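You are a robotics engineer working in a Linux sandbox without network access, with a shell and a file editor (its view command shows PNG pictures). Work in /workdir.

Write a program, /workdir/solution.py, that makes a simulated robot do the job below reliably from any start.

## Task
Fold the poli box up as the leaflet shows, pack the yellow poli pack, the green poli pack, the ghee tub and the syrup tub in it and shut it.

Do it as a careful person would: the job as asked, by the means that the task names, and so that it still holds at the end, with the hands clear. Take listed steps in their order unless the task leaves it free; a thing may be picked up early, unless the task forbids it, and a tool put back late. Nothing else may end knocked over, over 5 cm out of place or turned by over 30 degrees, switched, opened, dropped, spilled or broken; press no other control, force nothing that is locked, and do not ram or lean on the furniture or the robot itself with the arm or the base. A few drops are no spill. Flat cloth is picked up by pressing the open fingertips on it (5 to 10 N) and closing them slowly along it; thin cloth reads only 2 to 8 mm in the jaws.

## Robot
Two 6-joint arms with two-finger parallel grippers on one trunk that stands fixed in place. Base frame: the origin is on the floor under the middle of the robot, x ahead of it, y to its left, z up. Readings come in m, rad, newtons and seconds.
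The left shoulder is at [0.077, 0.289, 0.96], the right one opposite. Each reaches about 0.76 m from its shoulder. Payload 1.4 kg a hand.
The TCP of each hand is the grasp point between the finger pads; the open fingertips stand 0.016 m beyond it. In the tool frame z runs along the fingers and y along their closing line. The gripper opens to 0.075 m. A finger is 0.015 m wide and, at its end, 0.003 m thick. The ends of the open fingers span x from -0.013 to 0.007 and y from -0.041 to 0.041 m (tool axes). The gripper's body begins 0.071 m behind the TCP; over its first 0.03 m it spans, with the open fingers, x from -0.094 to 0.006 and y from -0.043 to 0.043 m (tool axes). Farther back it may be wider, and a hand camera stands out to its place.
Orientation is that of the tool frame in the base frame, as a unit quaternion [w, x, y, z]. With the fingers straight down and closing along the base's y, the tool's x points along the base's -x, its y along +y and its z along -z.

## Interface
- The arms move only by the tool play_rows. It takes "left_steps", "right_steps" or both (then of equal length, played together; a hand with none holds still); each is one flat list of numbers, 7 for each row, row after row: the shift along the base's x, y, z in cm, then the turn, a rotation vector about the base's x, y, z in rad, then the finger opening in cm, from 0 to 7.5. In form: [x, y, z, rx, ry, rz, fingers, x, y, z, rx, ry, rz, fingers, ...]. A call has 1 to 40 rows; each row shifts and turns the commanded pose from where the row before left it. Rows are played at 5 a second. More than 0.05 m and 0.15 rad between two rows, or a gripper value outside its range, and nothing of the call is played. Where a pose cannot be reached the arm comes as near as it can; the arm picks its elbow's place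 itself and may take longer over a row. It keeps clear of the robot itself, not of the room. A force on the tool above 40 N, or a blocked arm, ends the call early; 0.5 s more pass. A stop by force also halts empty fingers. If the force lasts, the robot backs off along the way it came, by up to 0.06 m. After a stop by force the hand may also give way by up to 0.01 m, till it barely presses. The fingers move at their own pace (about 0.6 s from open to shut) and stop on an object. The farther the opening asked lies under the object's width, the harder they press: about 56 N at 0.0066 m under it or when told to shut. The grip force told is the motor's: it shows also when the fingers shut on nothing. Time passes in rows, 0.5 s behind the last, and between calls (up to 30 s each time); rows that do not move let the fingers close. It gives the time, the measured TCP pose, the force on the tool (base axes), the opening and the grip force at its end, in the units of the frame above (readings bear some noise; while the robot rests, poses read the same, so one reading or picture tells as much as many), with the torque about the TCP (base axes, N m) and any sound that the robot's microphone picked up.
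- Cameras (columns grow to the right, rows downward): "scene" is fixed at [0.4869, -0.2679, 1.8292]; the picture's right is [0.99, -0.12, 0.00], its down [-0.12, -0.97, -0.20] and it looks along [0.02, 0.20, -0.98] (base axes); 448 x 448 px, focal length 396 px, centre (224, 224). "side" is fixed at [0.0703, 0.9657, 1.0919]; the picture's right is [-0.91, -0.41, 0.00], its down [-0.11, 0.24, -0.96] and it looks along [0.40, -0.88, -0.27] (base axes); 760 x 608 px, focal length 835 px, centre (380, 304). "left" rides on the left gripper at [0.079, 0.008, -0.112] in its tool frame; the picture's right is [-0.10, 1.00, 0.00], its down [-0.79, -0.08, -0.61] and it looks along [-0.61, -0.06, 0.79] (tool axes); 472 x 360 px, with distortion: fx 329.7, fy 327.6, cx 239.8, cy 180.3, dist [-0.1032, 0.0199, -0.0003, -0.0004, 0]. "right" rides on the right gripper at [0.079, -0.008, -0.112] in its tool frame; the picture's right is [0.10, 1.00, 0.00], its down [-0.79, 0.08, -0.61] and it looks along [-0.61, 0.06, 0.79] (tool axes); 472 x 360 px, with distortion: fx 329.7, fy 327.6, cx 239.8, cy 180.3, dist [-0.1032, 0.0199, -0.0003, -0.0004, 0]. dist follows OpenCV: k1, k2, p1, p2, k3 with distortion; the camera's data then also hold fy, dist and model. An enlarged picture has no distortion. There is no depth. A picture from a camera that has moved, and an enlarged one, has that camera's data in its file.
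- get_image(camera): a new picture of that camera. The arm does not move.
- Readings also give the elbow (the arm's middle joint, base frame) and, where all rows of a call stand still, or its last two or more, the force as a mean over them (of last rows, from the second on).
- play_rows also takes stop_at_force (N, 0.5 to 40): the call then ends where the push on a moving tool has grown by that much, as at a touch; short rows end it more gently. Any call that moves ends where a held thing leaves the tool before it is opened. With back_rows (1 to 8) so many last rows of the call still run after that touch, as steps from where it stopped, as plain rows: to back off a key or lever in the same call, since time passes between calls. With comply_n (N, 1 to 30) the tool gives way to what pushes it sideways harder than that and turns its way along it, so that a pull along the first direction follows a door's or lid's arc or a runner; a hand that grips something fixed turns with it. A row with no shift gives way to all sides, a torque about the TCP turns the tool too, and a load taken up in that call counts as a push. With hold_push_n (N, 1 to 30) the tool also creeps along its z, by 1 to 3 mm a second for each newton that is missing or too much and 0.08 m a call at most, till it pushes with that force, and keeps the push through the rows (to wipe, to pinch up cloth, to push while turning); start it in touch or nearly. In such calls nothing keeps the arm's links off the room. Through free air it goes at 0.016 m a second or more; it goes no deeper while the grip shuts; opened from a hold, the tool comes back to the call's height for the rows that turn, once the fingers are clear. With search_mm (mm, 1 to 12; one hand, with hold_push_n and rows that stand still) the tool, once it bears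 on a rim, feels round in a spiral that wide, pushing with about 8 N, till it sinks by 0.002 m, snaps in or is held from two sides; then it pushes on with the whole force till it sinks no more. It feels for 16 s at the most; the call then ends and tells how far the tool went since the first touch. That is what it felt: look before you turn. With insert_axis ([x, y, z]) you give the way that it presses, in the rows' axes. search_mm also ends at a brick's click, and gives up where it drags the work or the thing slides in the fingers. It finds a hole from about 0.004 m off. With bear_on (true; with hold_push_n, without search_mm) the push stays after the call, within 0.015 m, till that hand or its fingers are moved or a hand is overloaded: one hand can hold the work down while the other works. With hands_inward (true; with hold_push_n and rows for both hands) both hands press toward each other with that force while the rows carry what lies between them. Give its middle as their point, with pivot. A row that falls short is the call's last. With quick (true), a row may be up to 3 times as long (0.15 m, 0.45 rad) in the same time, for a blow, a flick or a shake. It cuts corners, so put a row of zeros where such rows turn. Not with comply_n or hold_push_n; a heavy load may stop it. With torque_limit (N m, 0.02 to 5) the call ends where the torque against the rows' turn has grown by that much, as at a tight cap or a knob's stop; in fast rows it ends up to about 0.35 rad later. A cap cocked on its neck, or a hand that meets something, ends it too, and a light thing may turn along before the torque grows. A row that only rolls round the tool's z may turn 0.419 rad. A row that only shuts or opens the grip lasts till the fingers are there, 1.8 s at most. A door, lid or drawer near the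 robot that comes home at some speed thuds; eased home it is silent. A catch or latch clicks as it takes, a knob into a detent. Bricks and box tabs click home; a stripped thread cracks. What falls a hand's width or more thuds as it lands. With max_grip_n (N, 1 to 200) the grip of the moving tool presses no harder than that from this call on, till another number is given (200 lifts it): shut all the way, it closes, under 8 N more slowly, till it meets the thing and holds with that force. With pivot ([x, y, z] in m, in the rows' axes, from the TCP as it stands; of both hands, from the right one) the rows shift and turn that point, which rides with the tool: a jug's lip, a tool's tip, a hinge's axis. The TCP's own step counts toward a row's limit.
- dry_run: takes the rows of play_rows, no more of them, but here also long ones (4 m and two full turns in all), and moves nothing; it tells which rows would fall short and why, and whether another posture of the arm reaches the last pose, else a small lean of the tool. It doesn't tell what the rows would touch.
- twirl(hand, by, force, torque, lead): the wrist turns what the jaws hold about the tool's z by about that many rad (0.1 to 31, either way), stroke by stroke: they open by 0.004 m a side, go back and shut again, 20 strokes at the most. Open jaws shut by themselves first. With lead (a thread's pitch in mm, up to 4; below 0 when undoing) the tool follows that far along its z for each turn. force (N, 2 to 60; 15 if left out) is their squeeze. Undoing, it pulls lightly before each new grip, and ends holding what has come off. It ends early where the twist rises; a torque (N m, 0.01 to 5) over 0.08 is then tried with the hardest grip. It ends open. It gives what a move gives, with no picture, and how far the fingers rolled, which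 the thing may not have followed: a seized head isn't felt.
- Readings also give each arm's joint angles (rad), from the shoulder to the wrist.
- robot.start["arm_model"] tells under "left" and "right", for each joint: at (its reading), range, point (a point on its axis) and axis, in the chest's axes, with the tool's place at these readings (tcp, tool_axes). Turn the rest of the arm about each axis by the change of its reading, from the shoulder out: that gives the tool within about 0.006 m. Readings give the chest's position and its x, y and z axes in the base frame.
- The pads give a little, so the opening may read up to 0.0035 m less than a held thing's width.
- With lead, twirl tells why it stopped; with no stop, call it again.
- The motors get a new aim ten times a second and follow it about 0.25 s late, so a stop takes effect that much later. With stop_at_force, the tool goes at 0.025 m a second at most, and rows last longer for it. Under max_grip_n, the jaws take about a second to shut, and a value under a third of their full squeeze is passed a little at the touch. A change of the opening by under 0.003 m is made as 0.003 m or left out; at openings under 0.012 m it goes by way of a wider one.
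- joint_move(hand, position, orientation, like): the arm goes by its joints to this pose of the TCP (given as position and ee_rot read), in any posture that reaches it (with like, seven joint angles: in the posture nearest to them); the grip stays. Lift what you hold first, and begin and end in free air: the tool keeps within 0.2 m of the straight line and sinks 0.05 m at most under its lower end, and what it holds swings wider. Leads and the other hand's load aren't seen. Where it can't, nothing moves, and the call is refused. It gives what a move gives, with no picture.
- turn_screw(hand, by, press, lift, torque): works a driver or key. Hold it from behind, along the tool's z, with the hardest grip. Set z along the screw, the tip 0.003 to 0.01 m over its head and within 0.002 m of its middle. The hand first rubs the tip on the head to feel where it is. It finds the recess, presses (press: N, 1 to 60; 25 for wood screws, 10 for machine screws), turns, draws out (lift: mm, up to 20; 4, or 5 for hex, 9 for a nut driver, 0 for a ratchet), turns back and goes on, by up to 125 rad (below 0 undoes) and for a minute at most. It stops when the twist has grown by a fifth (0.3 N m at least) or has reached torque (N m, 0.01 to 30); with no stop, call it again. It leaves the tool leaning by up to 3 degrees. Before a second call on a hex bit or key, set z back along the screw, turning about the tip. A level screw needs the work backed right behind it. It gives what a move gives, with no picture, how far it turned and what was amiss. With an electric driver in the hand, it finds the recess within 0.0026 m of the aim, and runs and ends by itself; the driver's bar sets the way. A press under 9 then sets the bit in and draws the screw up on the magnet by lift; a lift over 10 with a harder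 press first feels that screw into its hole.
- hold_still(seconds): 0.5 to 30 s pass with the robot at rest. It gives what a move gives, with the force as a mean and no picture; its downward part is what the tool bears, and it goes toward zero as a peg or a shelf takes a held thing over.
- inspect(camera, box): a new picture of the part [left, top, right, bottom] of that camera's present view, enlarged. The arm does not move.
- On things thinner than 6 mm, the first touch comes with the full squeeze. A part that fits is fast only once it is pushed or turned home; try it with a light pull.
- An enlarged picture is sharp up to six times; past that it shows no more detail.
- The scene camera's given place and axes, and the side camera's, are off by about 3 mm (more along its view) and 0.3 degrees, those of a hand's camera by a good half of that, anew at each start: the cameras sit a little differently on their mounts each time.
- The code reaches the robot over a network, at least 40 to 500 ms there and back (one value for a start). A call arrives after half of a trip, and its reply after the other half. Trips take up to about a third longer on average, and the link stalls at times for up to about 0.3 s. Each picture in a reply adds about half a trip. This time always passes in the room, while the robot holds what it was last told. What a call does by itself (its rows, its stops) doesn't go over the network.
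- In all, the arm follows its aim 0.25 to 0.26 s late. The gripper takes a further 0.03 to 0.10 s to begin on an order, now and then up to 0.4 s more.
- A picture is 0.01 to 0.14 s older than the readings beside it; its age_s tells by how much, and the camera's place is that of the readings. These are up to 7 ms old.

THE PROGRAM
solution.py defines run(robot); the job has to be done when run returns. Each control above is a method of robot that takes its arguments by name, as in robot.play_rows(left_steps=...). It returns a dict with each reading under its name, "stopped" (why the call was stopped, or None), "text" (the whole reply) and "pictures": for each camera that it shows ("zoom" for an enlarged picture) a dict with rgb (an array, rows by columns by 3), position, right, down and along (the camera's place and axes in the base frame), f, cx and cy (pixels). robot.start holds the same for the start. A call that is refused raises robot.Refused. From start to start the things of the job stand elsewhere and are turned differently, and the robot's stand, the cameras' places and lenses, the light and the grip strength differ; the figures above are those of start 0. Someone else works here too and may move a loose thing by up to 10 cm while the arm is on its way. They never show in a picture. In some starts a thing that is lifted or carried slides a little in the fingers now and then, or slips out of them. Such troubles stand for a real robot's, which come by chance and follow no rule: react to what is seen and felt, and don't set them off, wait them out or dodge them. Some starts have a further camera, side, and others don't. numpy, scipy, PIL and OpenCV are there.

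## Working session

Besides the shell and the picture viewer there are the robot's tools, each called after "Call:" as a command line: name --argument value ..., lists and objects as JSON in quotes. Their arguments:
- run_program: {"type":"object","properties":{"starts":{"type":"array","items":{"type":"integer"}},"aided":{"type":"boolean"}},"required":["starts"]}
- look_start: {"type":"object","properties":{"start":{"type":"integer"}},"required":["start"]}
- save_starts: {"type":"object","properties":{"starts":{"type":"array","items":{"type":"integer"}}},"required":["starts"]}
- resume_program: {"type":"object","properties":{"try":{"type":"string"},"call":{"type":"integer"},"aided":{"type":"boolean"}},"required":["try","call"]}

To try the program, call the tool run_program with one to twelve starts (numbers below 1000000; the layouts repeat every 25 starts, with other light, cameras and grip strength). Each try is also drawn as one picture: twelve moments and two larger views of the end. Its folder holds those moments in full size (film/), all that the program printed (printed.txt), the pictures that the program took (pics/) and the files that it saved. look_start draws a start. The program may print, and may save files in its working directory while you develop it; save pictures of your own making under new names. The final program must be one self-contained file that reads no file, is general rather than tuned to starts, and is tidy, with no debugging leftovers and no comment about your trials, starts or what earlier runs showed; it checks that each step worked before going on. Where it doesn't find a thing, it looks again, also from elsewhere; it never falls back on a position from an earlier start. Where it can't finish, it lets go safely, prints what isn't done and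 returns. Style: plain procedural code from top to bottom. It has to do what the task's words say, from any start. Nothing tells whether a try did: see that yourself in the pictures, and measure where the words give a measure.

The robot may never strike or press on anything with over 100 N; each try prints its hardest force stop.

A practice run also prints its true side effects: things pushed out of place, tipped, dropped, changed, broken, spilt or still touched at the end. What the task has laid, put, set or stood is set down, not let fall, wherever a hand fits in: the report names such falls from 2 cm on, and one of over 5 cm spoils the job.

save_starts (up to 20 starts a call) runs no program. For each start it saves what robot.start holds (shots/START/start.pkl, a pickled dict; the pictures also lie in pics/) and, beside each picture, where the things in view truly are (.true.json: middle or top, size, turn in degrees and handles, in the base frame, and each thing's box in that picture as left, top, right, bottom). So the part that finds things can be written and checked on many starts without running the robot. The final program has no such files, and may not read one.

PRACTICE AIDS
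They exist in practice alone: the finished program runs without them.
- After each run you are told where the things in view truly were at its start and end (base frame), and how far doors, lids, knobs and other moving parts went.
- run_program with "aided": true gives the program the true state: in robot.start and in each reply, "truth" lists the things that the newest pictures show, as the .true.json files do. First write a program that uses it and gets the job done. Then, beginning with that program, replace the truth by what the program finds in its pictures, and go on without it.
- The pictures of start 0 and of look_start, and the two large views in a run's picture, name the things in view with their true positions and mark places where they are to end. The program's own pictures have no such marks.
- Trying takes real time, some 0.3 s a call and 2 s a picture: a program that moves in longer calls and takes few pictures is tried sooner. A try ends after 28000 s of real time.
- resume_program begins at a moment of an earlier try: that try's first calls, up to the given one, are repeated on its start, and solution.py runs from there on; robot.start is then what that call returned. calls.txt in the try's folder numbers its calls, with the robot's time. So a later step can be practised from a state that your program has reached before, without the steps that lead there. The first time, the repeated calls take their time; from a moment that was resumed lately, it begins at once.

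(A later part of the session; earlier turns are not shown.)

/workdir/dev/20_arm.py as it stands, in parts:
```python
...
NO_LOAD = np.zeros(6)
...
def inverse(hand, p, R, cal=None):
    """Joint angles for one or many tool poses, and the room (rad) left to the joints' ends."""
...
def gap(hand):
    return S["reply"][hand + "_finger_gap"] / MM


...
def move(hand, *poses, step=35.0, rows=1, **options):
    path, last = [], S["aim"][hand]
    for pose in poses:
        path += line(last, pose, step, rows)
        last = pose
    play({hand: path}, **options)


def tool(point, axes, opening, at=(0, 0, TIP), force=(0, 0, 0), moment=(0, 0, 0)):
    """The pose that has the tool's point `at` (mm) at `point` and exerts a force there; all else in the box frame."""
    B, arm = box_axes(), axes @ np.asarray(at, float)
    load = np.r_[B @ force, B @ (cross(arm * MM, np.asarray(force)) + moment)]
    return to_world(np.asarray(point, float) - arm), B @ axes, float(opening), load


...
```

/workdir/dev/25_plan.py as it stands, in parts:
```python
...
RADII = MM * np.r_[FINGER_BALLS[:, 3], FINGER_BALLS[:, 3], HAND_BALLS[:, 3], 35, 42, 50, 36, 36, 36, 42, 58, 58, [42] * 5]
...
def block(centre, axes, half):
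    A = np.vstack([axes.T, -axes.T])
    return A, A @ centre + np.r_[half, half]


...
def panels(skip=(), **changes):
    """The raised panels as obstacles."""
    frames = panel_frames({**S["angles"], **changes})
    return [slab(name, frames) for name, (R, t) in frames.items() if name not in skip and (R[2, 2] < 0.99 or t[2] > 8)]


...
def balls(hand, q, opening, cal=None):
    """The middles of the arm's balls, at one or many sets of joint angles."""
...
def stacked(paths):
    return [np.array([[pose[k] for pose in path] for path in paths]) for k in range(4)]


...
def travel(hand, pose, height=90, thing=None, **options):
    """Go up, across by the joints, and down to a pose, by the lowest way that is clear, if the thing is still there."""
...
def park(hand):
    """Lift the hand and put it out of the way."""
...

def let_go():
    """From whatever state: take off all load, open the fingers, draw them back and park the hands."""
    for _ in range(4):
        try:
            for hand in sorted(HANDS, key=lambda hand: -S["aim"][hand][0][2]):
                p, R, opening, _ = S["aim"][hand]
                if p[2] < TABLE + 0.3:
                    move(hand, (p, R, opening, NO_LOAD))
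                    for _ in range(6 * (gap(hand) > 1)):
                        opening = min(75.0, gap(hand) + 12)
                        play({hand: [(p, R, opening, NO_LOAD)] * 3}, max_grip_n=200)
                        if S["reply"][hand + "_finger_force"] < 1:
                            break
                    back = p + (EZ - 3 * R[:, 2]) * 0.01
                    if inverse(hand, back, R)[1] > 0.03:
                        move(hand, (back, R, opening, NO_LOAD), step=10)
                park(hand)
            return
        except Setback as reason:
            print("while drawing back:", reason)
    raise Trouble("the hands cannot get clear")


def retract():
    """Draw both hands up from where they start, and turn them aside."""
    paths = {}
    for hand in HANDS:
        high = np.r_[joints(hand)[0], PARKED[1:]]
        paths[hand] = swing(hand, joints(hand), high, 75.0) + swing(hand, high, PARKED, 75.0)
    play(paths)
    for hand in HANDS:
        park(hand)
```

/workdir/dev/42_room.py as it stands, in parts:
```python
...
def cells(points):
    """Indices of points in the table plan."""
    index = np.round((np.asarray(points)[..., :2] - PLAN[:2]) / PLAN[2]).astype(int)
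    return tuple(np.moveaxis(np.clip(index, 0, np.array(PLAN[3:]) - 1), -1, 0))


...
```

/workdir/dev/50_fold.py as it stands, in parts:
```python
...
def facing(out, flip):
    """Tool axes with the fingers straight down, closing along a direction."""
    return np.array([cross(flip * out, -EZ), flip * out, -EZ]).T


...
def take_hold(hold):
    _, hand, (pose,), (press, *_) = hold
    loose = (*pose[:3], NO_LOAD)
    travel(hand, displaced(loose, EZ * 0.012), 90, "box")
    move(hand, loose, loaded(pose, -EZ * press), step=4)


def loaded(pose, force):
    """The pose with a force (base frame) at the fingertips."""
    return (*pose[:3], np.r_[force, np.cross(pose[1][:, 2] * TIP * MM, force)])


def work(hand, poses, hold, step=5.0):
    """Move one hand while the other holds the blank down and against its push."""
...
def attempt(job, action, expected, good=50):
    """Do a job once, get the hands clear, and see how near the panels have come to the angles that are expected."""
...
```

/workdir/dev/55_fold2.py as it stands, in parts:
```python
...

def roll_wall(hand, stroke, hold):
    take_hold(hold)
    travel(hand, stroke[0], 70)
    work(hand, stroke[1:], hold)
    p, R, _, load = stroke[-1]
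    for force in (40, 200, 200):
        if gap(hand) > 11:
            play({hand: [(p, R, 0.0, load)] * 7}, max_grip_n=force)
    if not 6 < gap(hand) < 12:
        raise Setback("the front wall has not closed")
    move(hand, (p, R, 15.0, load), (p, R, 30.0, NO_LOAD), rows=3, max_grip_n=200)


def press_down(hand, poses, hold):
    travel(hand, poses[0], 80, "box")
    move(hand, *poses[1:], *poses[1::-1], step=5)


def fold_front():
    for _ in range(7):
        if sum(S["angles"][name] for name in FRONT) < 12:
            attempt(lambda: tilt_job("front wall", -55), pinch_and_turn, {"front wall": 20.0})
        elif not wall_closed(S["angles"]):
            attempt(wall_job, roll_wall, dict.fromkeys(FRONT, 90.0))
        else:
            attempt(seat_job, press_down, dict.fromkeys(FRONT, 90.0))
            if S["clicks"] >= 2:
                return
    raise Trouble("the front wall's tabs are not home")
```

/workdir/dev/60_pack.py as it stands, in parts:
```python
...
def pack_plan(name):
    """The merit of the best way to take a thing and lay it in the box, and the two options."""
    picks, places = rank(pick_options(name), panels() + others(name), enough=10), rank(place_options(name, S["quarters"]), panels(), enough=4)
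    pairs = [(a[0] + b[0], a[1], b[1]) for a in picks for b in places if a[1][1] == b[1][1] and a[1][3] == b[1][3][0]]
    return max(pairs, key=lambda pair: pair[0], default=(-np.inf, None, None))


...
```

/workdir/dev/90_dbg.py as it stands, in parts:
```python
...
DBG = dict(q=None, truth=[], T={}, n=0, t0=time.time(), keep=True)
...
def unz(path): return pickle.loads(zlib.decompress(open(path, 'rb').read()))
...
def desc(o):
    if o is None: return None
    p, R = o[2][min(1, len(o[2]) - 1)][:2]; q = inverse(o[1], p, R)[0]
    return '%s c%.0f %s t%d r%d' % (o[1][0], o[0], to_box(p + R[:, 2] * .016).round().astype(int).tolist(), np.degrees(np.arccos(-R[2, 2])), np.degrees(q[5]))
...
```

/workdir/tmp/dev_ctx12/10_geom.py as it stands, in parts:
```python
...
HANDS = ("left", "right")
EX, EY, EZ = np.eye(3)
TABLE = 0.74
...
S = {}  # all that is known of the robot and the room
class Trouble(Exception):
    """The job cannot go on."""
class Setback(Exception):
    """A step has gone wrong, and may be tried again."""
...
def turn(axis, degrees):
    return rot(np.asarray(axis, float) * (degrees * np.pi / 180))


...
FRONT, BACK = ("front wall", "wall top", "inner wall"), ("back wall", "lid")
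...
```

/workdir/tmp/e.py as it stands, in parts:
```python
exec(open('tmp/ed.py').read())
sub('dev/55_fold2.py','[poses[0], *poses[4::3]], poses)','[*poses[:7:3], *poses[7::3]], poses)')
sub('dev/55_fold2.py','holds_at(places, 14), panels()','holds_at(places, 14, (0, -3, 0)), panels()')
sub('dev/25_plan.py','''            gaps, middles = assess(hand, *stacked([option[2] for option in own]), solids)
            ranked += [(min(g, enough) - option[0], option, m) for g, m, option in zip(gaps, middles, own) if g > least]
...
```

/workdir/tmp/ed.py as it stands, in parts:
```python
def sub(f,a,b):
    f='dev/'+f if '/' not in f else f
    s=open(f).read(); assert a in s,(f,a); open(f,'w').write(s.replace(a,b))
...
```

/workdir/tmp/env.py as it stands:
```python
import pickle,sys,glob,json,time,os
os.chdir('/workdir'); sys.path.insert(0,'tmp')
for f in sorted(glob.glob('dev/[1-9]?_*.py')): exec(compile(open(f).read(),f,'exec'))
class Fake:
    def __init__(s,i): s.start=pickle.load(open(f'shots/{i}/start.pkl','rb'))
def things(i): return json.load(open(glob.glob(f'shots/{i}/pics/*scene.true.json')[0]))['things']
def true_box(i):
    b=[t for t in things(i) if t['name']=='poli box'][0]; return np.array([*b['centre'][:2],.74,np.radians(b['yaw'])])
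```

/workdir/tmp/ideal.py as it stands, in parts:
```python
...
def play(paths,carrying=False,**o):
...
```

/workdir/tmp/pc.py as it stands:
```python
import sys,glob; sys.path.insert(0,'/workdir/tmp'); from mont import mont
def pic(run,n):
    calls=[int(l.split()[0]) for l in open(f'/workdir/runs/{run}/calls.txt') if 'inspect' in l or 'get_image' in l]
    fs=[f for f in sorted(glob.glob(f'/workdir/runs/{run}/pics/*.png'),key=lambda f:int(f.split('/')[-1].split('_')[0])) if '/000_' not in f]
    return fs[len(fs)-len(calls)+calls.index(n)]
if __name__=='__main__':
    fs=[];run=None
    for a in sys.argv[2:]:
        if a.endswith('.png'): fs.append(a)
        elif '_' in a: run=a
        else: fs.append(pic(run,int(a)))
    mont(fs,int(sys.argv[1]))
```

```bash
cd /workdir; python3 - <<'E'
exec(open('tmp/ed.py').read())
block('dev/55_fold2.py','def roll_wall','def press_down','''def squeeze_job():
    works = []
    for flip in (-1, 1):
        for lean in (-30, -15, 0, 15, 30):
            poses = [tool((0, -92, z), turn(EY, lean) @ facing(EY, flip), 40, force=-EZ * force) for z, force in ((75, 0), (14, 0), (14, 8))]
            works += [(abs(lean) / 3, hand, poses, poses) for hand in HANDS]
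    return works, panels((*FRONT, "left front ear", "right front ear"))


def close_wall(hand, pose):
    """Squeeze the rolled wall, with less and less load on the tabs, and bear on them again so that they catch in the slots."""
    p, R, _, load = pose
    for held, force in ((load, 40), (NO_LOAD, 200), (loaded(pose, EZ * 3)[3], 200)):
        if gap(hand) > 11:
            move(hand, (p, R, 0.0, held), rows=7, max_grip_n=force)
            play({hand: [(p, R, 0.0, held)] * 3})
    if not 6 < gap(hand) < 12:
        raise Setback("the front wall has not closed")
    move(hand, (p, R, 0.0, load), (p, R, 15.0, load), (p, R, 30.0, NO_LOAD), rows=3, max_grip_n=200)


def roll_wall(hand, stroke, hold):
    take_hold(hold)
    travel(hand, stroke[0], 70)
    work(hand, stroke[1:], hold)
    close_wall(hand, stroke[-1])


def squeeze_wall(hand, poses, hold):
    travel(hand, poses[0], 80, "box")
    move(hand, poses[1], step=8)
    close_wall(hand, poses[2])


''')
sub('dev/55_fold2.py','''    for _ in range(7):
        if sum''','''    pressed = False
    for _ in range(10):
        if sum''')
sub('dev/55_fold2.py','''            attempt(wall_job, roll_wall, dict.fromkeys(FRONT, 90.0))
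        else:
            attempt(seat_job, press_down, dict.fromkeys(FRONT, 90.0))
            if S["clicks"] >= 2:
                return
''','''            attempt(wall_job, roll_wall, dict.fromkeys(FRONT, 90.0))
            pressed = False
        else:
            attempt(*((squeeze_job, squeeze_wall) if pressed else (seat_job, press_down)), dict.fromkeys(FRONT, 90.0))
            pressed = not pressed
            if S["clicks"] >= 2 and pressed:
                return
''')
block('dev/25_plan.py','def let_go','def retract','''def let_go():
    """From whatever state: take off all load, open the fingers, draw them back and park the hands; a holding one goes last."""
    for _ in range(4):
        try:
            first, last = sorted(HANDS, key=lambda hand: (gap(hand) < 1, -S["aim"][hand][0][2]))
            if gap(last) < 1 and S["aim"][last][0][2] < TABLE + 0.03:
                move(last, loaded(S["aim"][last], -EZ * 8))
            for hand in (first, last):
                p, R, opening, _ = S["aim"][hand]
                if p[2] < TABLE + 0.3:
                    move(hand, (p, R, opening, NO_LOAD))
                    opening = 75.0 * (gap(hand) > 1)
                    for _ in range(2):
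                        if gap(hand) < opening - 5:
                            play({hand: [(p, R, opening, NO_LOAD)] * 5}, max_grip_n=200)
                    back = p + (EZ - 3 * R[:, 2]) * 0.01
                    if inverse(hand, back, R)[1] > 0.03:
                        move(hand, (back, R, opening, NO_LOAD), step=10)
                park(hand)
            return
        except Setback as reason:
            print("while drawing back:", reason)
    raise Trouble("the hands cannot get clear")


''')
E
W=200 tmp/L runs/107_start135/log.txt | grep -v 'hardest press' | awk '/== pack the/{f=1} f' | head -70; cat dev/60_pack.py
```

```text
== pack the goods
 see tray #343 q0.99 d[0, 0, 0]
 see YPP #344 q0.85 d[2, 2, 0] err[9, 5, 0]
pack yellow poli pack r c0 [-271, -134, 14] t0 r7 r c0 [-50, 9, 13] t0 r80 0 (0, 3)
 see YPP #346 right q0.99 d[-5, -4, 0] err[4, 1, 0]
 see box #355 q0.96 d[0, 0, 0] err[7, 2, 0] LF=56(47)
 see YPP #356 q1.00 d[3, -1, -1] err[6, 3, -1]
 see tray #357 q0.99 d[0, 0, 0]
 see GPP #358 q0.48 d[1, 5, 0] err[7, 9, 0]
 slide box [470, 17, 42] -> [450, -43, 32]
 see box #368 q0.95 d[7, 9, 0] err[6, 2, 0] LF=56(47)
 slide tray [354, -352, 88] -> [354, -352, 88]
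 see GPP #369 q0.47 d[-1, 0, 0] err[7, 9, 0]
pack green poli pack r c0 [-251, -204, 14] t0 r-5 r c0 [4, 9, 13] t0 r86 0 (0, 3)
 see GPP #371 right q0.77 d[-5, -8, 0] err[2, 1, 0]
 see box #380 q0.94 d[0, 0, 0] err[6, 2, 0] LF=56(47)
 see GPP #381 q0.68 d[1, -1, 0] err[6, 3, 0]
 see tray #382 q0.99 d[0, 0, 0]
 see GT #383 q0.89 d[2, 0, 0] err[6, 1, 90]
pack ghee tub r c4 [-341, -254, 14] t14 r94 r c0 [54, 45, 13] t14 r5 -14 (-14, 3)
 >> 384 travel/pack_one/_/g ['stopped in row 27 (right hand): the force on the tool passed its limit at 40 N
setback: stopped in row 27 (right hand): the force on the tool passed its limit at 40 N
 see tray #390 q0.99 d[1, 0, 0]
 see box #391 q0.94 d[0, 0, 0] err[6, 2, 0] LF=55(47)
 see GT #392 q0.88 d[-1, 0, 0] err[6, 1, -90]
 see tray #393 q0.99 d[-1, 0, 0]
 see GT #394 q0.89 d[1, 0, 0] err[7, 1, 90]
pack ghee tub r c4 [-340, -254, 14] t14 r94 r c0 [54, 45, 13] t14 r5 -14 (-14, 3)
 >> 395 travel/pack_one/_/g ['stopped in row 28 (right hand): the force on the tool passed its limit at 40 N
setback: stopped in row 28 (right hand): the force on the tool passed its limit at 40 N
 see tray #401 q0.99 d[0, 0, 0]
 see box #402 q0.95 d[0, 0, 0] err[6, 2, 0] LF=55(47)
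 see GT #403 q0.88 d[0, 0, 0] err[7, 1, 90]
 see tray #404 q0.99 d[0, 0, 0]
 see GT #405 q0.88 d[0, 0, 0] err[7, 1, 90]
pack ghee tub r c4 [-341, -254, 14] t14 r94 r c0 [54, 45, 13] t14 r5 -14 (-14, 3)
 >> 406 travel/pack_one/_/g ['stopped in row 25 (right hand): the force on the tool passed its limit at 40 N
setback: stopped in row 25 (right hand): the force on the tool passed its limit at 40 N
 see tray #412 q0.99 d[0, 0, 0]
 see box #413 q0.95 d[0, 0, 0] err[6, 2, 0] LF=54(47)
 see GT #414 q0.88 d[0, 0, 0] err[7, 1, 90]
 see tray #415 q0.99 d[0, 0, 0]
 see GT #416 q0.88 d[0, 0, 0] err[7, 1, 90]
pack ghee tub r c4 [-341, -254, 14] t14 r94 r c0 [54, 45, 13] t14 r5 -14 (-14, 3)
 >> 417 travel/pack_one/_/g ['stopped in row 26 (right hand): the force on the tool passed its limit at 40 N
setback: stopped in row 26 (right hand): the force on the tool passed its limit at 40 N
 see tray #423 q0.99 d[0, 0, 0]
 see box #424 q0.95 d[0, 0, 0] err[7, 2, 0] LF=53(47)
 see GT #425 q0.88 d[0, 0, 0] err[7, 1, 90]
 see tray #426 q0.99 d[0, 0, 0]
 see GT #427 q0.88 d[0, 0, 0] err[7, 1, 90]
pack ghee tub r c4 [-341, -254, 14] t14 r94 r c0 [54, 45, 13] t14 r5 -14 (-14, 3)
 >> 428 travel/pack_one/_/g ['stopped in row 28 (right hand): the force on the tool passed its limit at 40 N
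setback: stopped in row 28 (right hand): the force on the tool passed its limit at 40 N
 see tray #434 q0.99 d[0, 0, 0]
 see box #435 q0.96 d[0, 0, 0] err[7, 2, 0] LF=52(47)
 see GT #436 q0.88 d[0, 0, 0] err[7, 1, 90]
Stopped, as the ghee tub is not packed - not done: pack the goods, shut the box
 slide box [457, -34, 33] -> [437, 166, 23]
 see box #446 q0.98 d[3, -4, -1] err[7, 2, 0] LF=53(47)
 slide tray [354, -352, 88] -> [394, -112, 98]
 see tray #456 q1.00 d[-7, -10, 1]
END 456 real 1253 LS=89 RS=90 LFE=90 RFE=90 LBE=89 RBE=89 FW=90 WT=90 IW=90 BW=31 L=9 LLW=89 RLW=92 LF=53


# ---------------------------------------------------------------- packing

GRIP_HEIGHT = 10.0  # of the fingertips above the bottom of what they hold
TILTS = (-25, -14, 0, 14, 28)


def pick_options(name, hands=HANDS):
    half, options = GOODS[name][0], []
    for tilt in TILTS:
        for yaw, sway in [(y, s) for y in (0, 180) for s in (-9, 0, 9)] if half is PACK else [(y, 0) for y in range(0, 360, 30)]:
            axes = turn(EZ, yaw) @ turn(EX, sway) @ turn(EY, tilt) @ DOWN
            grip = on_thing(S["goods"][name], EZ * GRIP_HEIGHT, axes, 2 * half[1] + 20)
            options += [(abs(tilt) / 4 + abs(sway), hand, [raised(grip, 95), grip], tilt) for hand in hands]
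    return options


def goal(name, quarter):
    """Where a thing is to lie, with the rows in the box turned by so many right angles. The front stays free for the flap."""
    return np.r_[to_world(turn(EZ, 90 * quarter) @ [*GOODS[name][1], CARD] + EY * 9), S["box"][3] + quarter * np.pi / 2]


def place_options(name, quarters, hands=HANDS, tilts=TILTS):
    half, options = GOODS[name][0], []
    for tilt in tilts:
        for quarter in quarters:
            for yaw in (0, 180) if half is PACK else (90, 270):
                axes = turn(EZ, yaw) @ turn(EY, max(tilt, -18)) @ DOWN
                grip = on_thing(goal(name, quarter), EZ * GRIP_HEIGHT, axes, 2 * half[1] + 7)
                options += [(0, hand, [raised(grip, 95), grip], (tilt, quarter)) for hand in hands]
    return options


def others(name):
    return [solid(pose, GOODS[k][0]) for k, pose in S["goods"].items() if k != name]


def pack_plan(name):
    """The merit of the best way to take a thing and lay it in the box, and the two options."""
    picks, places = rank(pick_options(name), panels() + others(name), enough=10), rank(place_options(name, S["quarters"]), panels(), enough=4)
    pairs = [(a[0] + b[0], a[1], b[1]) for a in picks for b in places if a[1][1] == b[1][1] and a[1][3] == b[1][3][0]]
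    return max(pairs, key=lambda pair: pair[0], default=(-np.inf, None, None))


def bring_together(names):
    """Slide the box and the tray to where one hand can take the things of these names from the one to the other."""
    def picking(trays, hand):
        merits = np.array([rough_merits(pick_options(k, [hand]), S["tray"], trays, [], others(k), 10) if carrier(k) == "tray"
                           else np.zeros(len(trays)) for k in names])
        return merits[0] + np.maximum(merits[1:], -12).sum(0) / 2

    boxes, box_ways, box_route = ways("box")
    boxes, box_ways = np.vstack([S["box"], boxes[::3]]), np.r_[0, box_ways[::3] + 0.15]
    trays, tray_ways, _ = ways("tray", np.full(PLAN[3:], 900.0))
    some = (np.arange(len(trays)) % 3 == 0) | (tray_ways < 0.1)
    index = tuple(np.round((trays - S["tray"])[:, [0, 1, 3]] / GRID[[0, 1, 3]]).astype(int).T + 30)
    low, c, s = shape_of("box"), np.cos(trays[:, 3]), np.sin(trays[:, 3])
    best = (-np.inf, None, None)
    for hand in HANDS:
        placing = np.max([np.min([rough_merits(place_options(k, [quarter], [hand], (-14, 0)), S["box"], boxes, [], panels(), 4)
                                  for k in names], 0) for quarter in S["quarters"]], 0) * 2 - 15 * box_ways
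        taking = np.full(len(trays), -np.inf)
        taking[some] = picking(trays[some], hand) - 15 * tray_ways[some]
        for k in spread(boxes, placing, 250):
            if placing[k] + taking.max() + 5 > best[0]:
                x, y, _ = np.moveaxis(to_world(low[low[:, 2] < 45], boxes[k])[:, None] - trays[:, :3], -1, 0) / MM
                gaps = np.maximum(np.abs(x * c + y * s) - TRAY[0], np.abs(y * c - x * s) - TRAY[1]).min(0)
                free = np.zeros((61, 61, 61), bool)
                free[index], free[29:32, 29:32, 29:32] = gaps > 12, True
                labels = ndimage.label(free, np.ones((3, 3, 3)))[0]
                total = np.where(labels[index] == labels[30, 30, 30], placing[k] + taking + np.minimum(gaps, 40) / 8, -np.inf)
                best = max(best, (total.max(), boxes[k], hand), key=lambda entry: entry[0])
    if best[1] is None:
        raise Setback("no hand can reach both the box and the " + names[0])
    slide("box", box_route(best[1]))
    trays, lengths, route = ways("tray")
    start, best, merits = S["tray"], (pack_plan(names[0])[0], S["tray"]), picking(trays, best[2]) - 15 * lengths
    for k in spread(trays, merits, 25):
        shift("tray", trays[k])
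        merit = pack_plan(names[0])[0]
        shift("tray", start)
        if merit > best[0] + 2:
            best = merit, trays[k]
        if best[0] > 2:
            break
    slide("tray", route(best[1]))


def pack_one(name, pick, place):
    hand, start = pick[1], S["goods"][name]

    def held():
        return abs(gap(hand) - 2 * GOODS[name][0][1]) < 6

    def lay(above, grip):
        travel(hand, shut(above), 100, carrying=True)
        move(hand, shut(grip), step=6, carrying=True)
        play({hand: [grip] * 3}, max_grip_n=200)

    travel(hand, pick[2][0])
    if not measure(name, corrected(hand_picture(hand)), 0.016, 8):
        raise Setback("the " + name + " is not where it was")
    above, grip = (carried(pose, start, S["goods"][name]) for pose in pick[2])
    move(hand, above, grip, step=8)
    play({hand: [shut(grip)] * 7}, max_grip_n=12)
    if held():
        move(hand, shut(above), step=10, carrying=True)
    if not held():
        raise Setback("the " + name + " is not in the hand")
    try:
        lay(*place[2])
    except Setback:
        if held():
            lay(above, grip)
        else:
            S["goods"][name] = np.r_[S["aim"][hand][0][:2], S["goods"][name][2:]]
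        raise
    S["goods"][name], S["quarters"] = goal(name, place[3][1]), [place[3][1]]
    move(hand, place[2][0], step=8)
    park(hand)


def in_place(name):
    off = S["goods"][name] - goal(name, S["quarters"][0])
    return np.linalg.norm(off[:2]) < 0.016 and (GOODS[name][0] is TUB or abs(np.sin(off[3])) < 0.2)


def pack_goods():
    for name in GOODS:
        for _ in range(5):
            try:
                look_at("tray")
                look_at(name)
                if pack_plan(name)[0] < 0:
                    bring_together([k for k in GOODS if k not in S["packed"]])
                    look_at(name)
                _, pick, place = pack_plan(name)
                if pick:
                    pack_one(name, pick, place)
            except Setback as reason:
                recover(reason)
            look_at("box")
            look_at(name)
            if in_place(name):
                break
        if carrier(name) != "box":
            raise Trouble("the " + name + " is not packed")
        S["packed"].append(name)
```

```bash
cd /workdir; cat > tmp/r135.py <<'E'
exec(open('/workdir/tmp/env.py').read())
DBG['keep']=False
S.update(unz('runs/107_start135/state_342.pkz')[0]); S['setbacks']={h:[] for h in HANDS}; S.update(unz('runs/107_start135/m_383_GT.pkz')[0]); S['quarters']=[3]
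_,pick,place=pack_plan('ghee tub'); print(desc(pick), S['goods']['ghee tub']*1000, S['room']['right'])
def play(paths,**k):
    (h,path),=paths.items(); p,R,o,_=(a[0] for a in stacked([path])); B=balls(h,inverse(h,p,R)[0],o)
    for k in range(0,len(path)):
        i=(B[k,:,1]-RADII).argmin(); j=(B[k,:,2]-RADII).argmin()
        if k>17: print(k+1,(p[k]*1000).round(),'ymin',i,(B[k,i]*1000).round(),round((B[k,i,1]-RADII[i])*1000),'clutter',round(np.maximum(S['clutter'][cells(B[k])]-RADII*1000,(B[k,:,2]-RADII-TABLE-.11)*1000).min()))
travel('right',pick[2][0])
E
OMP_NUM_THREADS=1 python3 tmp/r135.py; python3 tmp/pc.py 3 107_start135 $(grep get_image runs/107_start135/calls.txt | awk '$1>36 && $1<44{print $1}') runs/107_start135/film/10*.png runs/107_start135/film/11*.png
```

```text
r c4 [-342, -253, 14] t14 r94 [ 304.7 -431.7  744.2 1532.2] (array([[0., 1., 0.]]), array([-0.5]))
19 [ 312. -424.  994.] ymin 9 [ 321. -494. 1082.] -505 clutter 160
20 [ 316. -426.  977.] ymin 9 [ 324. -498. 1063.] -509 clutter 161
21 [ 319. -428.  959.] ymin 9 [ 325. -502. 1044.] -513 clutter 161
22 [ 320. -430.  941.] ymin 9 [ 325. -505. 1025.] -516 clutter 159
23 [ 321. -431.  923.] ymin 9 [ 324. -508. 1005.] -519 clutter 150
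24 [ 320. -431.  905.] ymin 9 [ 322. -510.  986.] -521 clutter 144
25 [ 318. -431.  887.] ymin 9 [ 319. -511.  967.] -522 clutter 138
26 [ 316. -431.  870.] ymin 9 [ 315. -511.  948.] -522 clutter 135
27 [ 312. -430.  852.] ymin 9 [ 309. -511.  930.] -522 clutter 129
28 [ 307. -428.  835.] ymin 9 [ 303. -510.  913.] -521 clutter 129
29 [ 307. -428.  835.] ymin 9 [ 303. -510.  913.] -521 clutter 129
```

View /workdir/tmp/a.png

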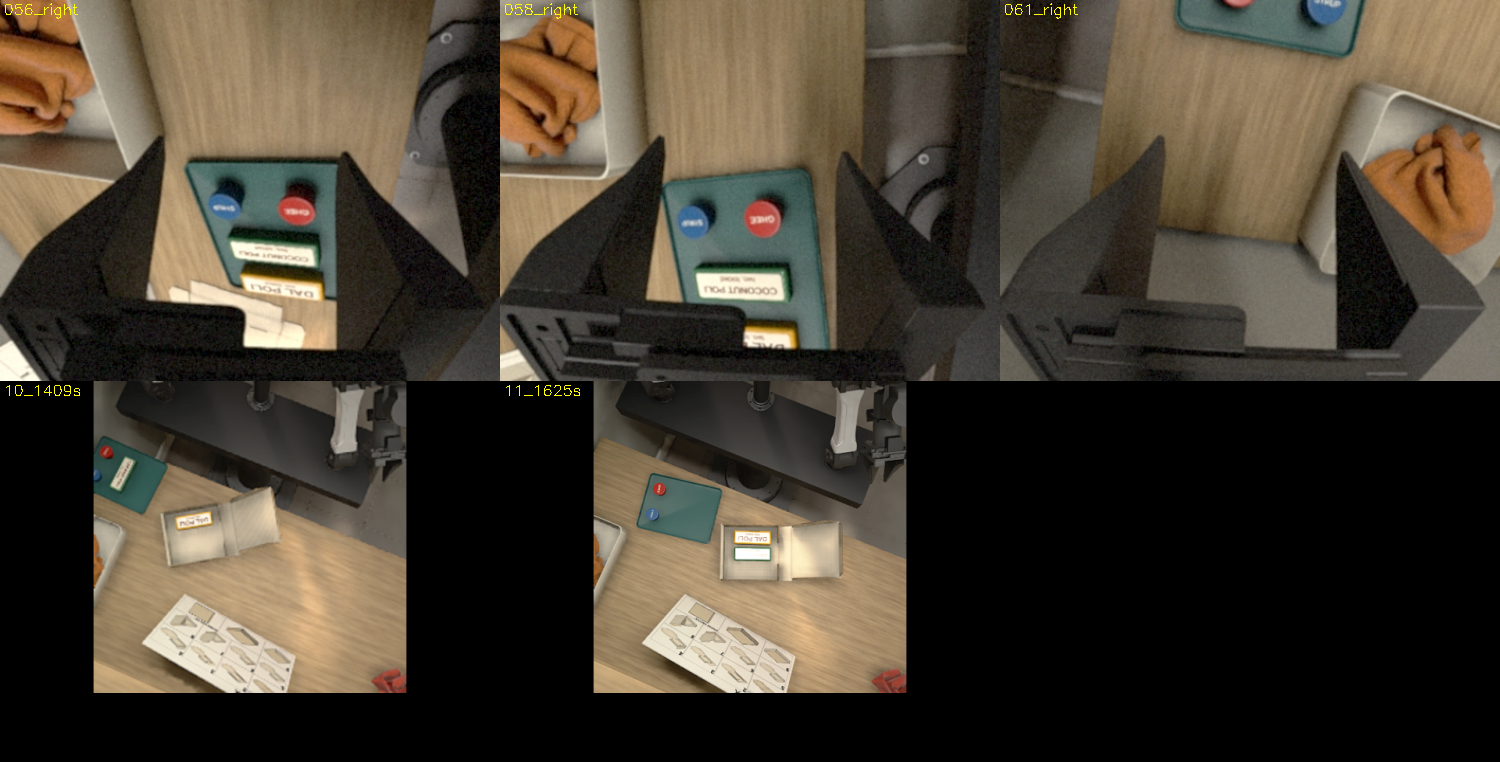

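```bash
cd /workdir && wc -l dev/*.py && cat dev/42_room.py
```

```text
   150 dev/10_geom.py
   225 dev/20_arm.py
   248 dev/25_plan.py
   135 dev/30_see.py
   150 dev/40_cal.py
   228 dev/42_room.py
   313 dev/44_track.py
   281 dev/45_slide.py
   124 dev/50_fold.py
    94 dev/52_pry.py
   195 dev/55_fold2.py
    95 dev/57_lid.py
   149 dev/60_pack.py
   139 dev/65_shut.py
    55 dev/70_run.py
   113 dev/90_dbg.py
    41 dev/base0.py
    20 dev/kin.py
     2 dev/outline.py
  2757 total


# ---------------------------------------------------------------- the room

LEAFLET = np.array([0.21, 0.185, 0.258])  # half its width, and how far back and up its sheet slopes
PACK, TUB, TRAY = np.array([62.5, 23, 13]), np.array([21, 21, 15.5]), np.array([130, 100, 6])  # half sizes, mm
LABEL = np.array([5.5, 5.0])  # the border about a pack's label
# in the order of packing: half size and place in the box
GOODS = {"yellow poli pack": (PACK, (0, -50)), "green poli pack": (PACK, (0, 4)),
         "ghee tub": (TUB, (-36, 54)), "syrup tub": (TUB, (36, 54))}


def robot_mask(cam):
    """What the robot covers in a picture of the scene camera."""
    mask = np.zeros(cam["rgb"].shape[:2], np.uint8)
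    paint(mask, cam, np.array([(x, y, z) for x in (-0.06, 0.18) for y in (-0.44, 0.44) for z in (0.779, 0.9)]))
    for hand in HANDS:
        for middle, radius in zip(balls(hand, joints(hand), gap(hand)), RADII):
            size = (radius + 0.012 + 0.01 * (radius > 0.04)) * cam["f"] / ((middle - cam["position"]) @ cam["axes"][:, 2])
            cv2.circle(mask, project(cam, middle).round().astype(int).tolist(), int(size) + 1, 1, -1)
    return mask > 0


def cells(points):
    """Indices of points in the table plan."""
    index = np.round((np.asarray(points)[..., :2] - PLAN[:2]) / PLAN[2]).astype(int)
    return tuple(np.moveaxis(np.clip(index, 0, np.array(PLAN[3:]) - 1), -1, 0))


def fill(outlines):
    """The cells of the table plan within polygons."""
    mask = np.zeros(PLAN[3:], np.uint8)
    for outline in outlines:
        cv2.fillPoly(mask, [np.round((np.asarray(outline)[:, :2] - PLAN[:2]) / PLAN[2]).astype(np.int32)[:, ::-1].copy()], 1)
    return mask > 0


def hull(mask):
    return cv2.convexHull((np.argwhere(mask) * PLAN[2] + PLAN[:2]).astype(np.float32))[:, 0]


def largest(mask):
    labels = ndimage.label(mask)[0]
    return mask & (labels == np.argmax(np.r_[0, np.bincount(labels.ravel())[1:]]))


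def distances(mask):
    """How far (mm) each cell of the plan is from the marked ones."""
    return np.minimum(cv2.distanceTransform(np.uint8(~mask), cv2.DIST_L2, 5), 300) * PLAN[2] / MM


def rectangle(mask):
    """The pose of the least rectangle about cells of the plan, with its x along its length."""
    middle, size, degrees = cv2.minAreaRect(hull(mask))
    return np.array([*middle, S["box"][2], np.radians(degrees + 90 * (size[1] > size[0]))])


def footprint(pose, half):
    return to_world(np.array([(1, 1, 0), (1, -1, 0), (-1, -1, 0), (-1, 1, 0)]) * half, pose)


def solid(pose, half):
    return block(pose[:3] + EZ * half[2] * MM, rot(EZ * pose[3]), half * MM)


def tray_solid():
    return solid(S["tray"], TRAY + [0, 0, 12])


def in_frame(pose, points):
    """Points (mm) in the frame of a thing."""
    return (points - pose[:3]) @ rot(EZ * pose[3]) / MM


def carrier(name):
    """What one of the goods lies on: the box, the tray or the table."""
    for thing, half in (("box", [90, 95]), ("tray", TRAY[:2])):
        if (np.abs(in_frame(S[thing], S["goods"][name][:3])[:2]) < half).all():
            return thing
    return "table"


def find_leaflet(cams, blank):
    """The middle of the foot of the leaflet's sheet and the way it faces, or None."""
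    def rim(out):
        u, v = np.linspace(-0.95, 0.95, 14), np.linspace(0.05, 0.7, 6)
        sides = [np.c_[0 * v + sign * (1 + out), v, v] for sign in (-1, 1)]
        return np.vstack([np.c_[u, 0 * u - out, 0 * u + max(0, -out)], *sides]) * LEAFLET

    u, v = (g.ravel() for g in np.meshgrid(np.linspace(-0.8, 0.8, 6), [0.2, 0.45, 0.7]))
    inner, outer = np.vstack([rim(-0.025), rim(-0.06), np.c_[u, v, v] * LEAFLET]), np.vstack([rim(0.03), rim(0.12)])
    maps, corners = [], np.array([(*point, TABLE) for point in hull(blank)])
    for cam in cams:
        rgb = cam["rgb"].astype(np.float32) / np.float32(S["paper"][cam.get("hand", "scene")])
        white = (rgb[..., 2] > 0.9 * rgb[..., 0]) & (rgb.min(2) > 0.55)
        white = ndimage.gaussian_filter(ndimage.binary_closing(white, iterations=2) * 2.0 - 1, 1.2)
        own = np.zeros(white.shape, np.uint8)
        paint(own, cam, corners)
        maps.append(np.where(cam["hidden"], 0, np.where(own, -1, white)).astype(np.float32))

    def score(poses):
        return sum(sign * np.nansum(probe(white, cam, placed(points / MM, poses)), 1)
                   for cam, white in zip(cams, maps) for sign, points in ((1, inner), (-1, outer)))

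    poses = np.mgrid[0.25:1.0:0.02, -0.5:0.8:0.02, 0:1, -2.2:0.3:0.08].reshape(4, -1).T + [0, 0, TABLE, 0]
    for step in (0.005, 0.002, 0.002, 0):
        scores = np.concatenate([score(part) for part in np.array_split(poses, len(poses) // 2000 + 1)])
        best = poses[scores.argmax()]
        poses = best + np.mgrid[-3:4, -3:4, 0:1, -3:4].reshape(4, -1).T * step * np.array([1, 1, 0, 4])
    return best if scores.max() > 50 else None


def front_edge(table, seen):
    """The line before the robot where the cells that look like table begin: its normal, and how far off it is."""
    points, table, best = plan_points(0)[seen], table[seen], (-np.inf, EX, 0)
    for degrees in np.arange(-65, 65, 0.5):
        inward = turn(EZ, degrees) @ EX
        on, off = (np.cumsum(np.histogram((points[part] @ inward).clip(-0.1), 250, (-0.1, 0.4))[0]) for part in (table, ~table))
        steps = (on - off)[30:] - 2 * (on - off)[15:-15] + (on - off)[:-30] - on[:-30]
        best = max(best, (steps.max(), inward, 0.002 * (steps.argmax() + 16) - 0.1), key=lambda entry: entry[0])
    return best[1], best[2] + 0.004


def read_room(cams, close_ups=(), back_views=()):
    """Where the table is and what stands on it, from scene pictures of the flat blank; hand pictures fill in what those miss."""
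    blank = fill([to_world(np.c_[panel[3], np.zeros(len(panel[3]))]) for panel in PANELS.values()])
    view, seen, overlooked = np.zeros((*PLAN[3:], 3)), fill([]), fill([])
    for cam in [*cams[::-1], *close_ups]:
        new = ~seen & (plan_view(dict(cam, rgb=~cam["hidden"] * np.float32(1)), TABLE) > 0.99)
        if "hand" in cam:
            new &= plan_points(0)[..., 0] > 0.3
            view[new] = plan_view(cam, TABLE)[new] * S["paper"]["scene"] / S["paper"][cam["hand"]]
        else:
            view[new], overlooked = plan_view(cam, TABLE)[new], overlooked | new
        seen |= new
    view = ndimage.gaussian_filter(view, (1, 1, 0)) + 4
    paper = S["paper"]["scene"] = np.median(view[blank & seen], 0)
    tint = np.log(view[..., ::2] / view[..., 1:2])
    ring = ndimage.binary_dilation(blank, iterations=12) & ~ndimage.binary_dilation(blank, iterations=3) & seen
    wood = np.median(tint[ring & (tint[..., 0] - tint[..., 1] > np.log(paper[0] / paper[2]) + 0.12)], 0)
    sunlit = (view[..., 0] > 240) & (view[..., 2] < 0.8 * view[..., 0]) & (view[..., 1] > 0.7 * view[..., 0])
    table = seen & ((np.abs(tint - wood) < [0.11, 0.13]).all(-1) & (view[..., 1] > 0.22 * paper[1]) | sunlit)
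    table = ndimage.binary_opening(table | ndimage.binary_dilation(blank, iterations=2), iterations=2)
    labels = ndimage.label(table)[0]
    table &= np.bincount(labels.ravel(), overlooked.ravel())[labels] > 2500
    sure = table & ~ndimage.binary_dilation(blank, iterations=3) | ndimage.binary_erosion(blank, iterations=12)
    teal = seen & (distances(fill([hull(sure)])) < 60) & (tint[..., 0] - np.log(paper[0] / paper[1]) < -0.3)
    S["tray"] = rectangle(teal & ndimage.binary_fill_holes(largest(ndimage.binary_closing(teal, iterations=3))))
    known = [footprint(S["tray"], TRAY)]
    inward, edge = front_edge(table, overlooked & ~ndimage.binary_dilation(blank | fill(known), iterations=3))
    outline = hull((sure | fill([footprint(S["tray"], TRAY - 10)])) & (plan_points(0) @ inward > edge))
    top = fill([outline])
    things, faint = (ndimage.binary_opening(top & seen & ~table & (np.abs(tint - wood) > limit).any(-1), iterations=4) for limit in (0.2, 0.11))
    leaflet = find_leaflet([*cams, *back_views], blank)
    if leaflet is not None:
        foot, M = leaflet[:3], rot(EZ * leaflet[3])
        A, b = block(foot + M @ (LEAFLET * [0, 0.5, 0.5]), M, LEAFLET * [1, 0.55, 0.53])
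        face = M @ unit([0, -LEAFLET[2], LEAFLET[1]])
        S["room"]["leaflet"] = np.vstack([A, face]), np.r_[b, face @ foot + 0.005]
        sheet = foot + np.array([(1, 0, 0), (1, 1, 1), (-1, 1, 1), (-1, 0, 0)]) * LEAFLET @ M.T
        eye = cams[0]["position"]
        known.append(eye + (sheet - eye) * (eye[2] - TABLE) / (eye[2] - sheet[:, 2:]))
    unknown = ~ndimage.binary_dilation(fill(known), iterations=8)
    things = ndimage.binary_propagation(ndimage.binary_opening(things & unknown, iterations=5), mask=faint & unknown)
    trunk = np.linalg.norm(plan_points(0), axis=-1) < 0.11
    things = distances(distances(things) > 45) > 30  # gaps are closed, and a rim is added where the table's colour is mirrored
    S["clutter"], S["top"], S["inward"] = distances(things | trunk), distances(~top), inward
    for hand, way in zip(HANDS, np.outer([1, -1], cross(EZ, inward))):  # beyond the table's ends there may be a wall
        S["room"][hand] = -way[None], np.array([-max(S["feet"][hand][0] @ way + 0.235, (outline @ way[:2]).max())])


def look_over(place, distances, count):
    """Hand pictures of a part of the table which the scene camera may not take in."""
    hand, pictures = HANDS[int(place[1] < 0)], []
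    for pose in viewpoints(hand, place, distances, count, 0.3):
        travel(hand, pose, 130)
        pictures.append(corrected(hand_picture(hand)))
    park(hand)
    return pictures


def outline_points(angles, names=PANELS, step=15):
    """Points along the edges of the panels, in the box frame."""
    frames, points = panel_frames(angles), []
    for name in names:
        flat = np.vstack([along_outline(PANELS[name][3], step)[0], PANELS[name][3]])
        points.append(np.c_[flat, np.full(len(flat), CARD / 2)] @ frames[name][0].T + frames[name][1])
    return np.vstack(points)


def swept(states):
    return np.vstack([outline_points({**S["angles"], **state}, step=25) for state in states])


def placed(points, boxes):
    """Points of the box frame in the base frame, for each of many poses of the box."""
    c, s, (x, y, z) = np.cos(boxes[:, 3:]), np.sin(boxes[:, 3:]), np.asarray(points, float).T * MM
    return np.stack([c * x - s * y, s * x + c * y, z + 0 * c], -1) + boxes[:, None, :3]


def floor_room(name):
    """How far each cell of the plan is from what lies on the table, other than this thing and its load."""
    outlines = [footprint(pose, GOODS[k][0]) for k, pose in S["goods"].items() if carrier(k) == "table"]
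    if name != "tray":
        outlines.append(footprint(S["tray"], TRAY))
    else:
        lows = [to_world(points[points[:, 2] < 45]) for points in (outline_points(S["angles"], [panel], 5) for panel in PANELS)]
        outlines += [cv2.convexHull(low[:, :2].astype(np.float32))[:, 0] for low in lows if len(low)]
    return distances(fill(outlines))


def footing(name, poses, shapes=()):
    """How well the table bears the box or the tray at many poses: 10 is safe. A tipped box bears on the wall that is down."""
    def inside(*points):
        return S["top"][cells(placed([(*point, 0) for point in points], poses))].min(1)

    x, y = (80, 85) if name == "box" else (105, 75)
    margins = [inside((x, y), (x, -y), (-x, y), (-x, -y)) + 6, (inside((0, 80 * (name == "box"))) - 20) / 3]
    return np.min(margins + [inside((0, 185 * np.sign(shape["base"]))) / 2 for shape in shapes if "base" in shape], 0)


def elbow_room(name, poses, points, floor=None, shapes=()):
    """How far (mm) points of the box or the tray keep from all else, and no more than its footing, at many poses."""
    world, floor = placed(points, poses), floor_room(name) if floor is None else floor
    gaps = [floor[cells(world[:, points[:, 2] < 45])].min(1), S["clutter"][cells(world[:, points[:, 2] < 120])].min(1),
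            footing(name, poses, shapes)]
    gaps += [(A @ world.swapaxes(1, 2) - b[:, None]).max(1).min(1) / MM for A, b in (SHELF, *S["room"].values())]
    return np.min(gaps, 0)
```

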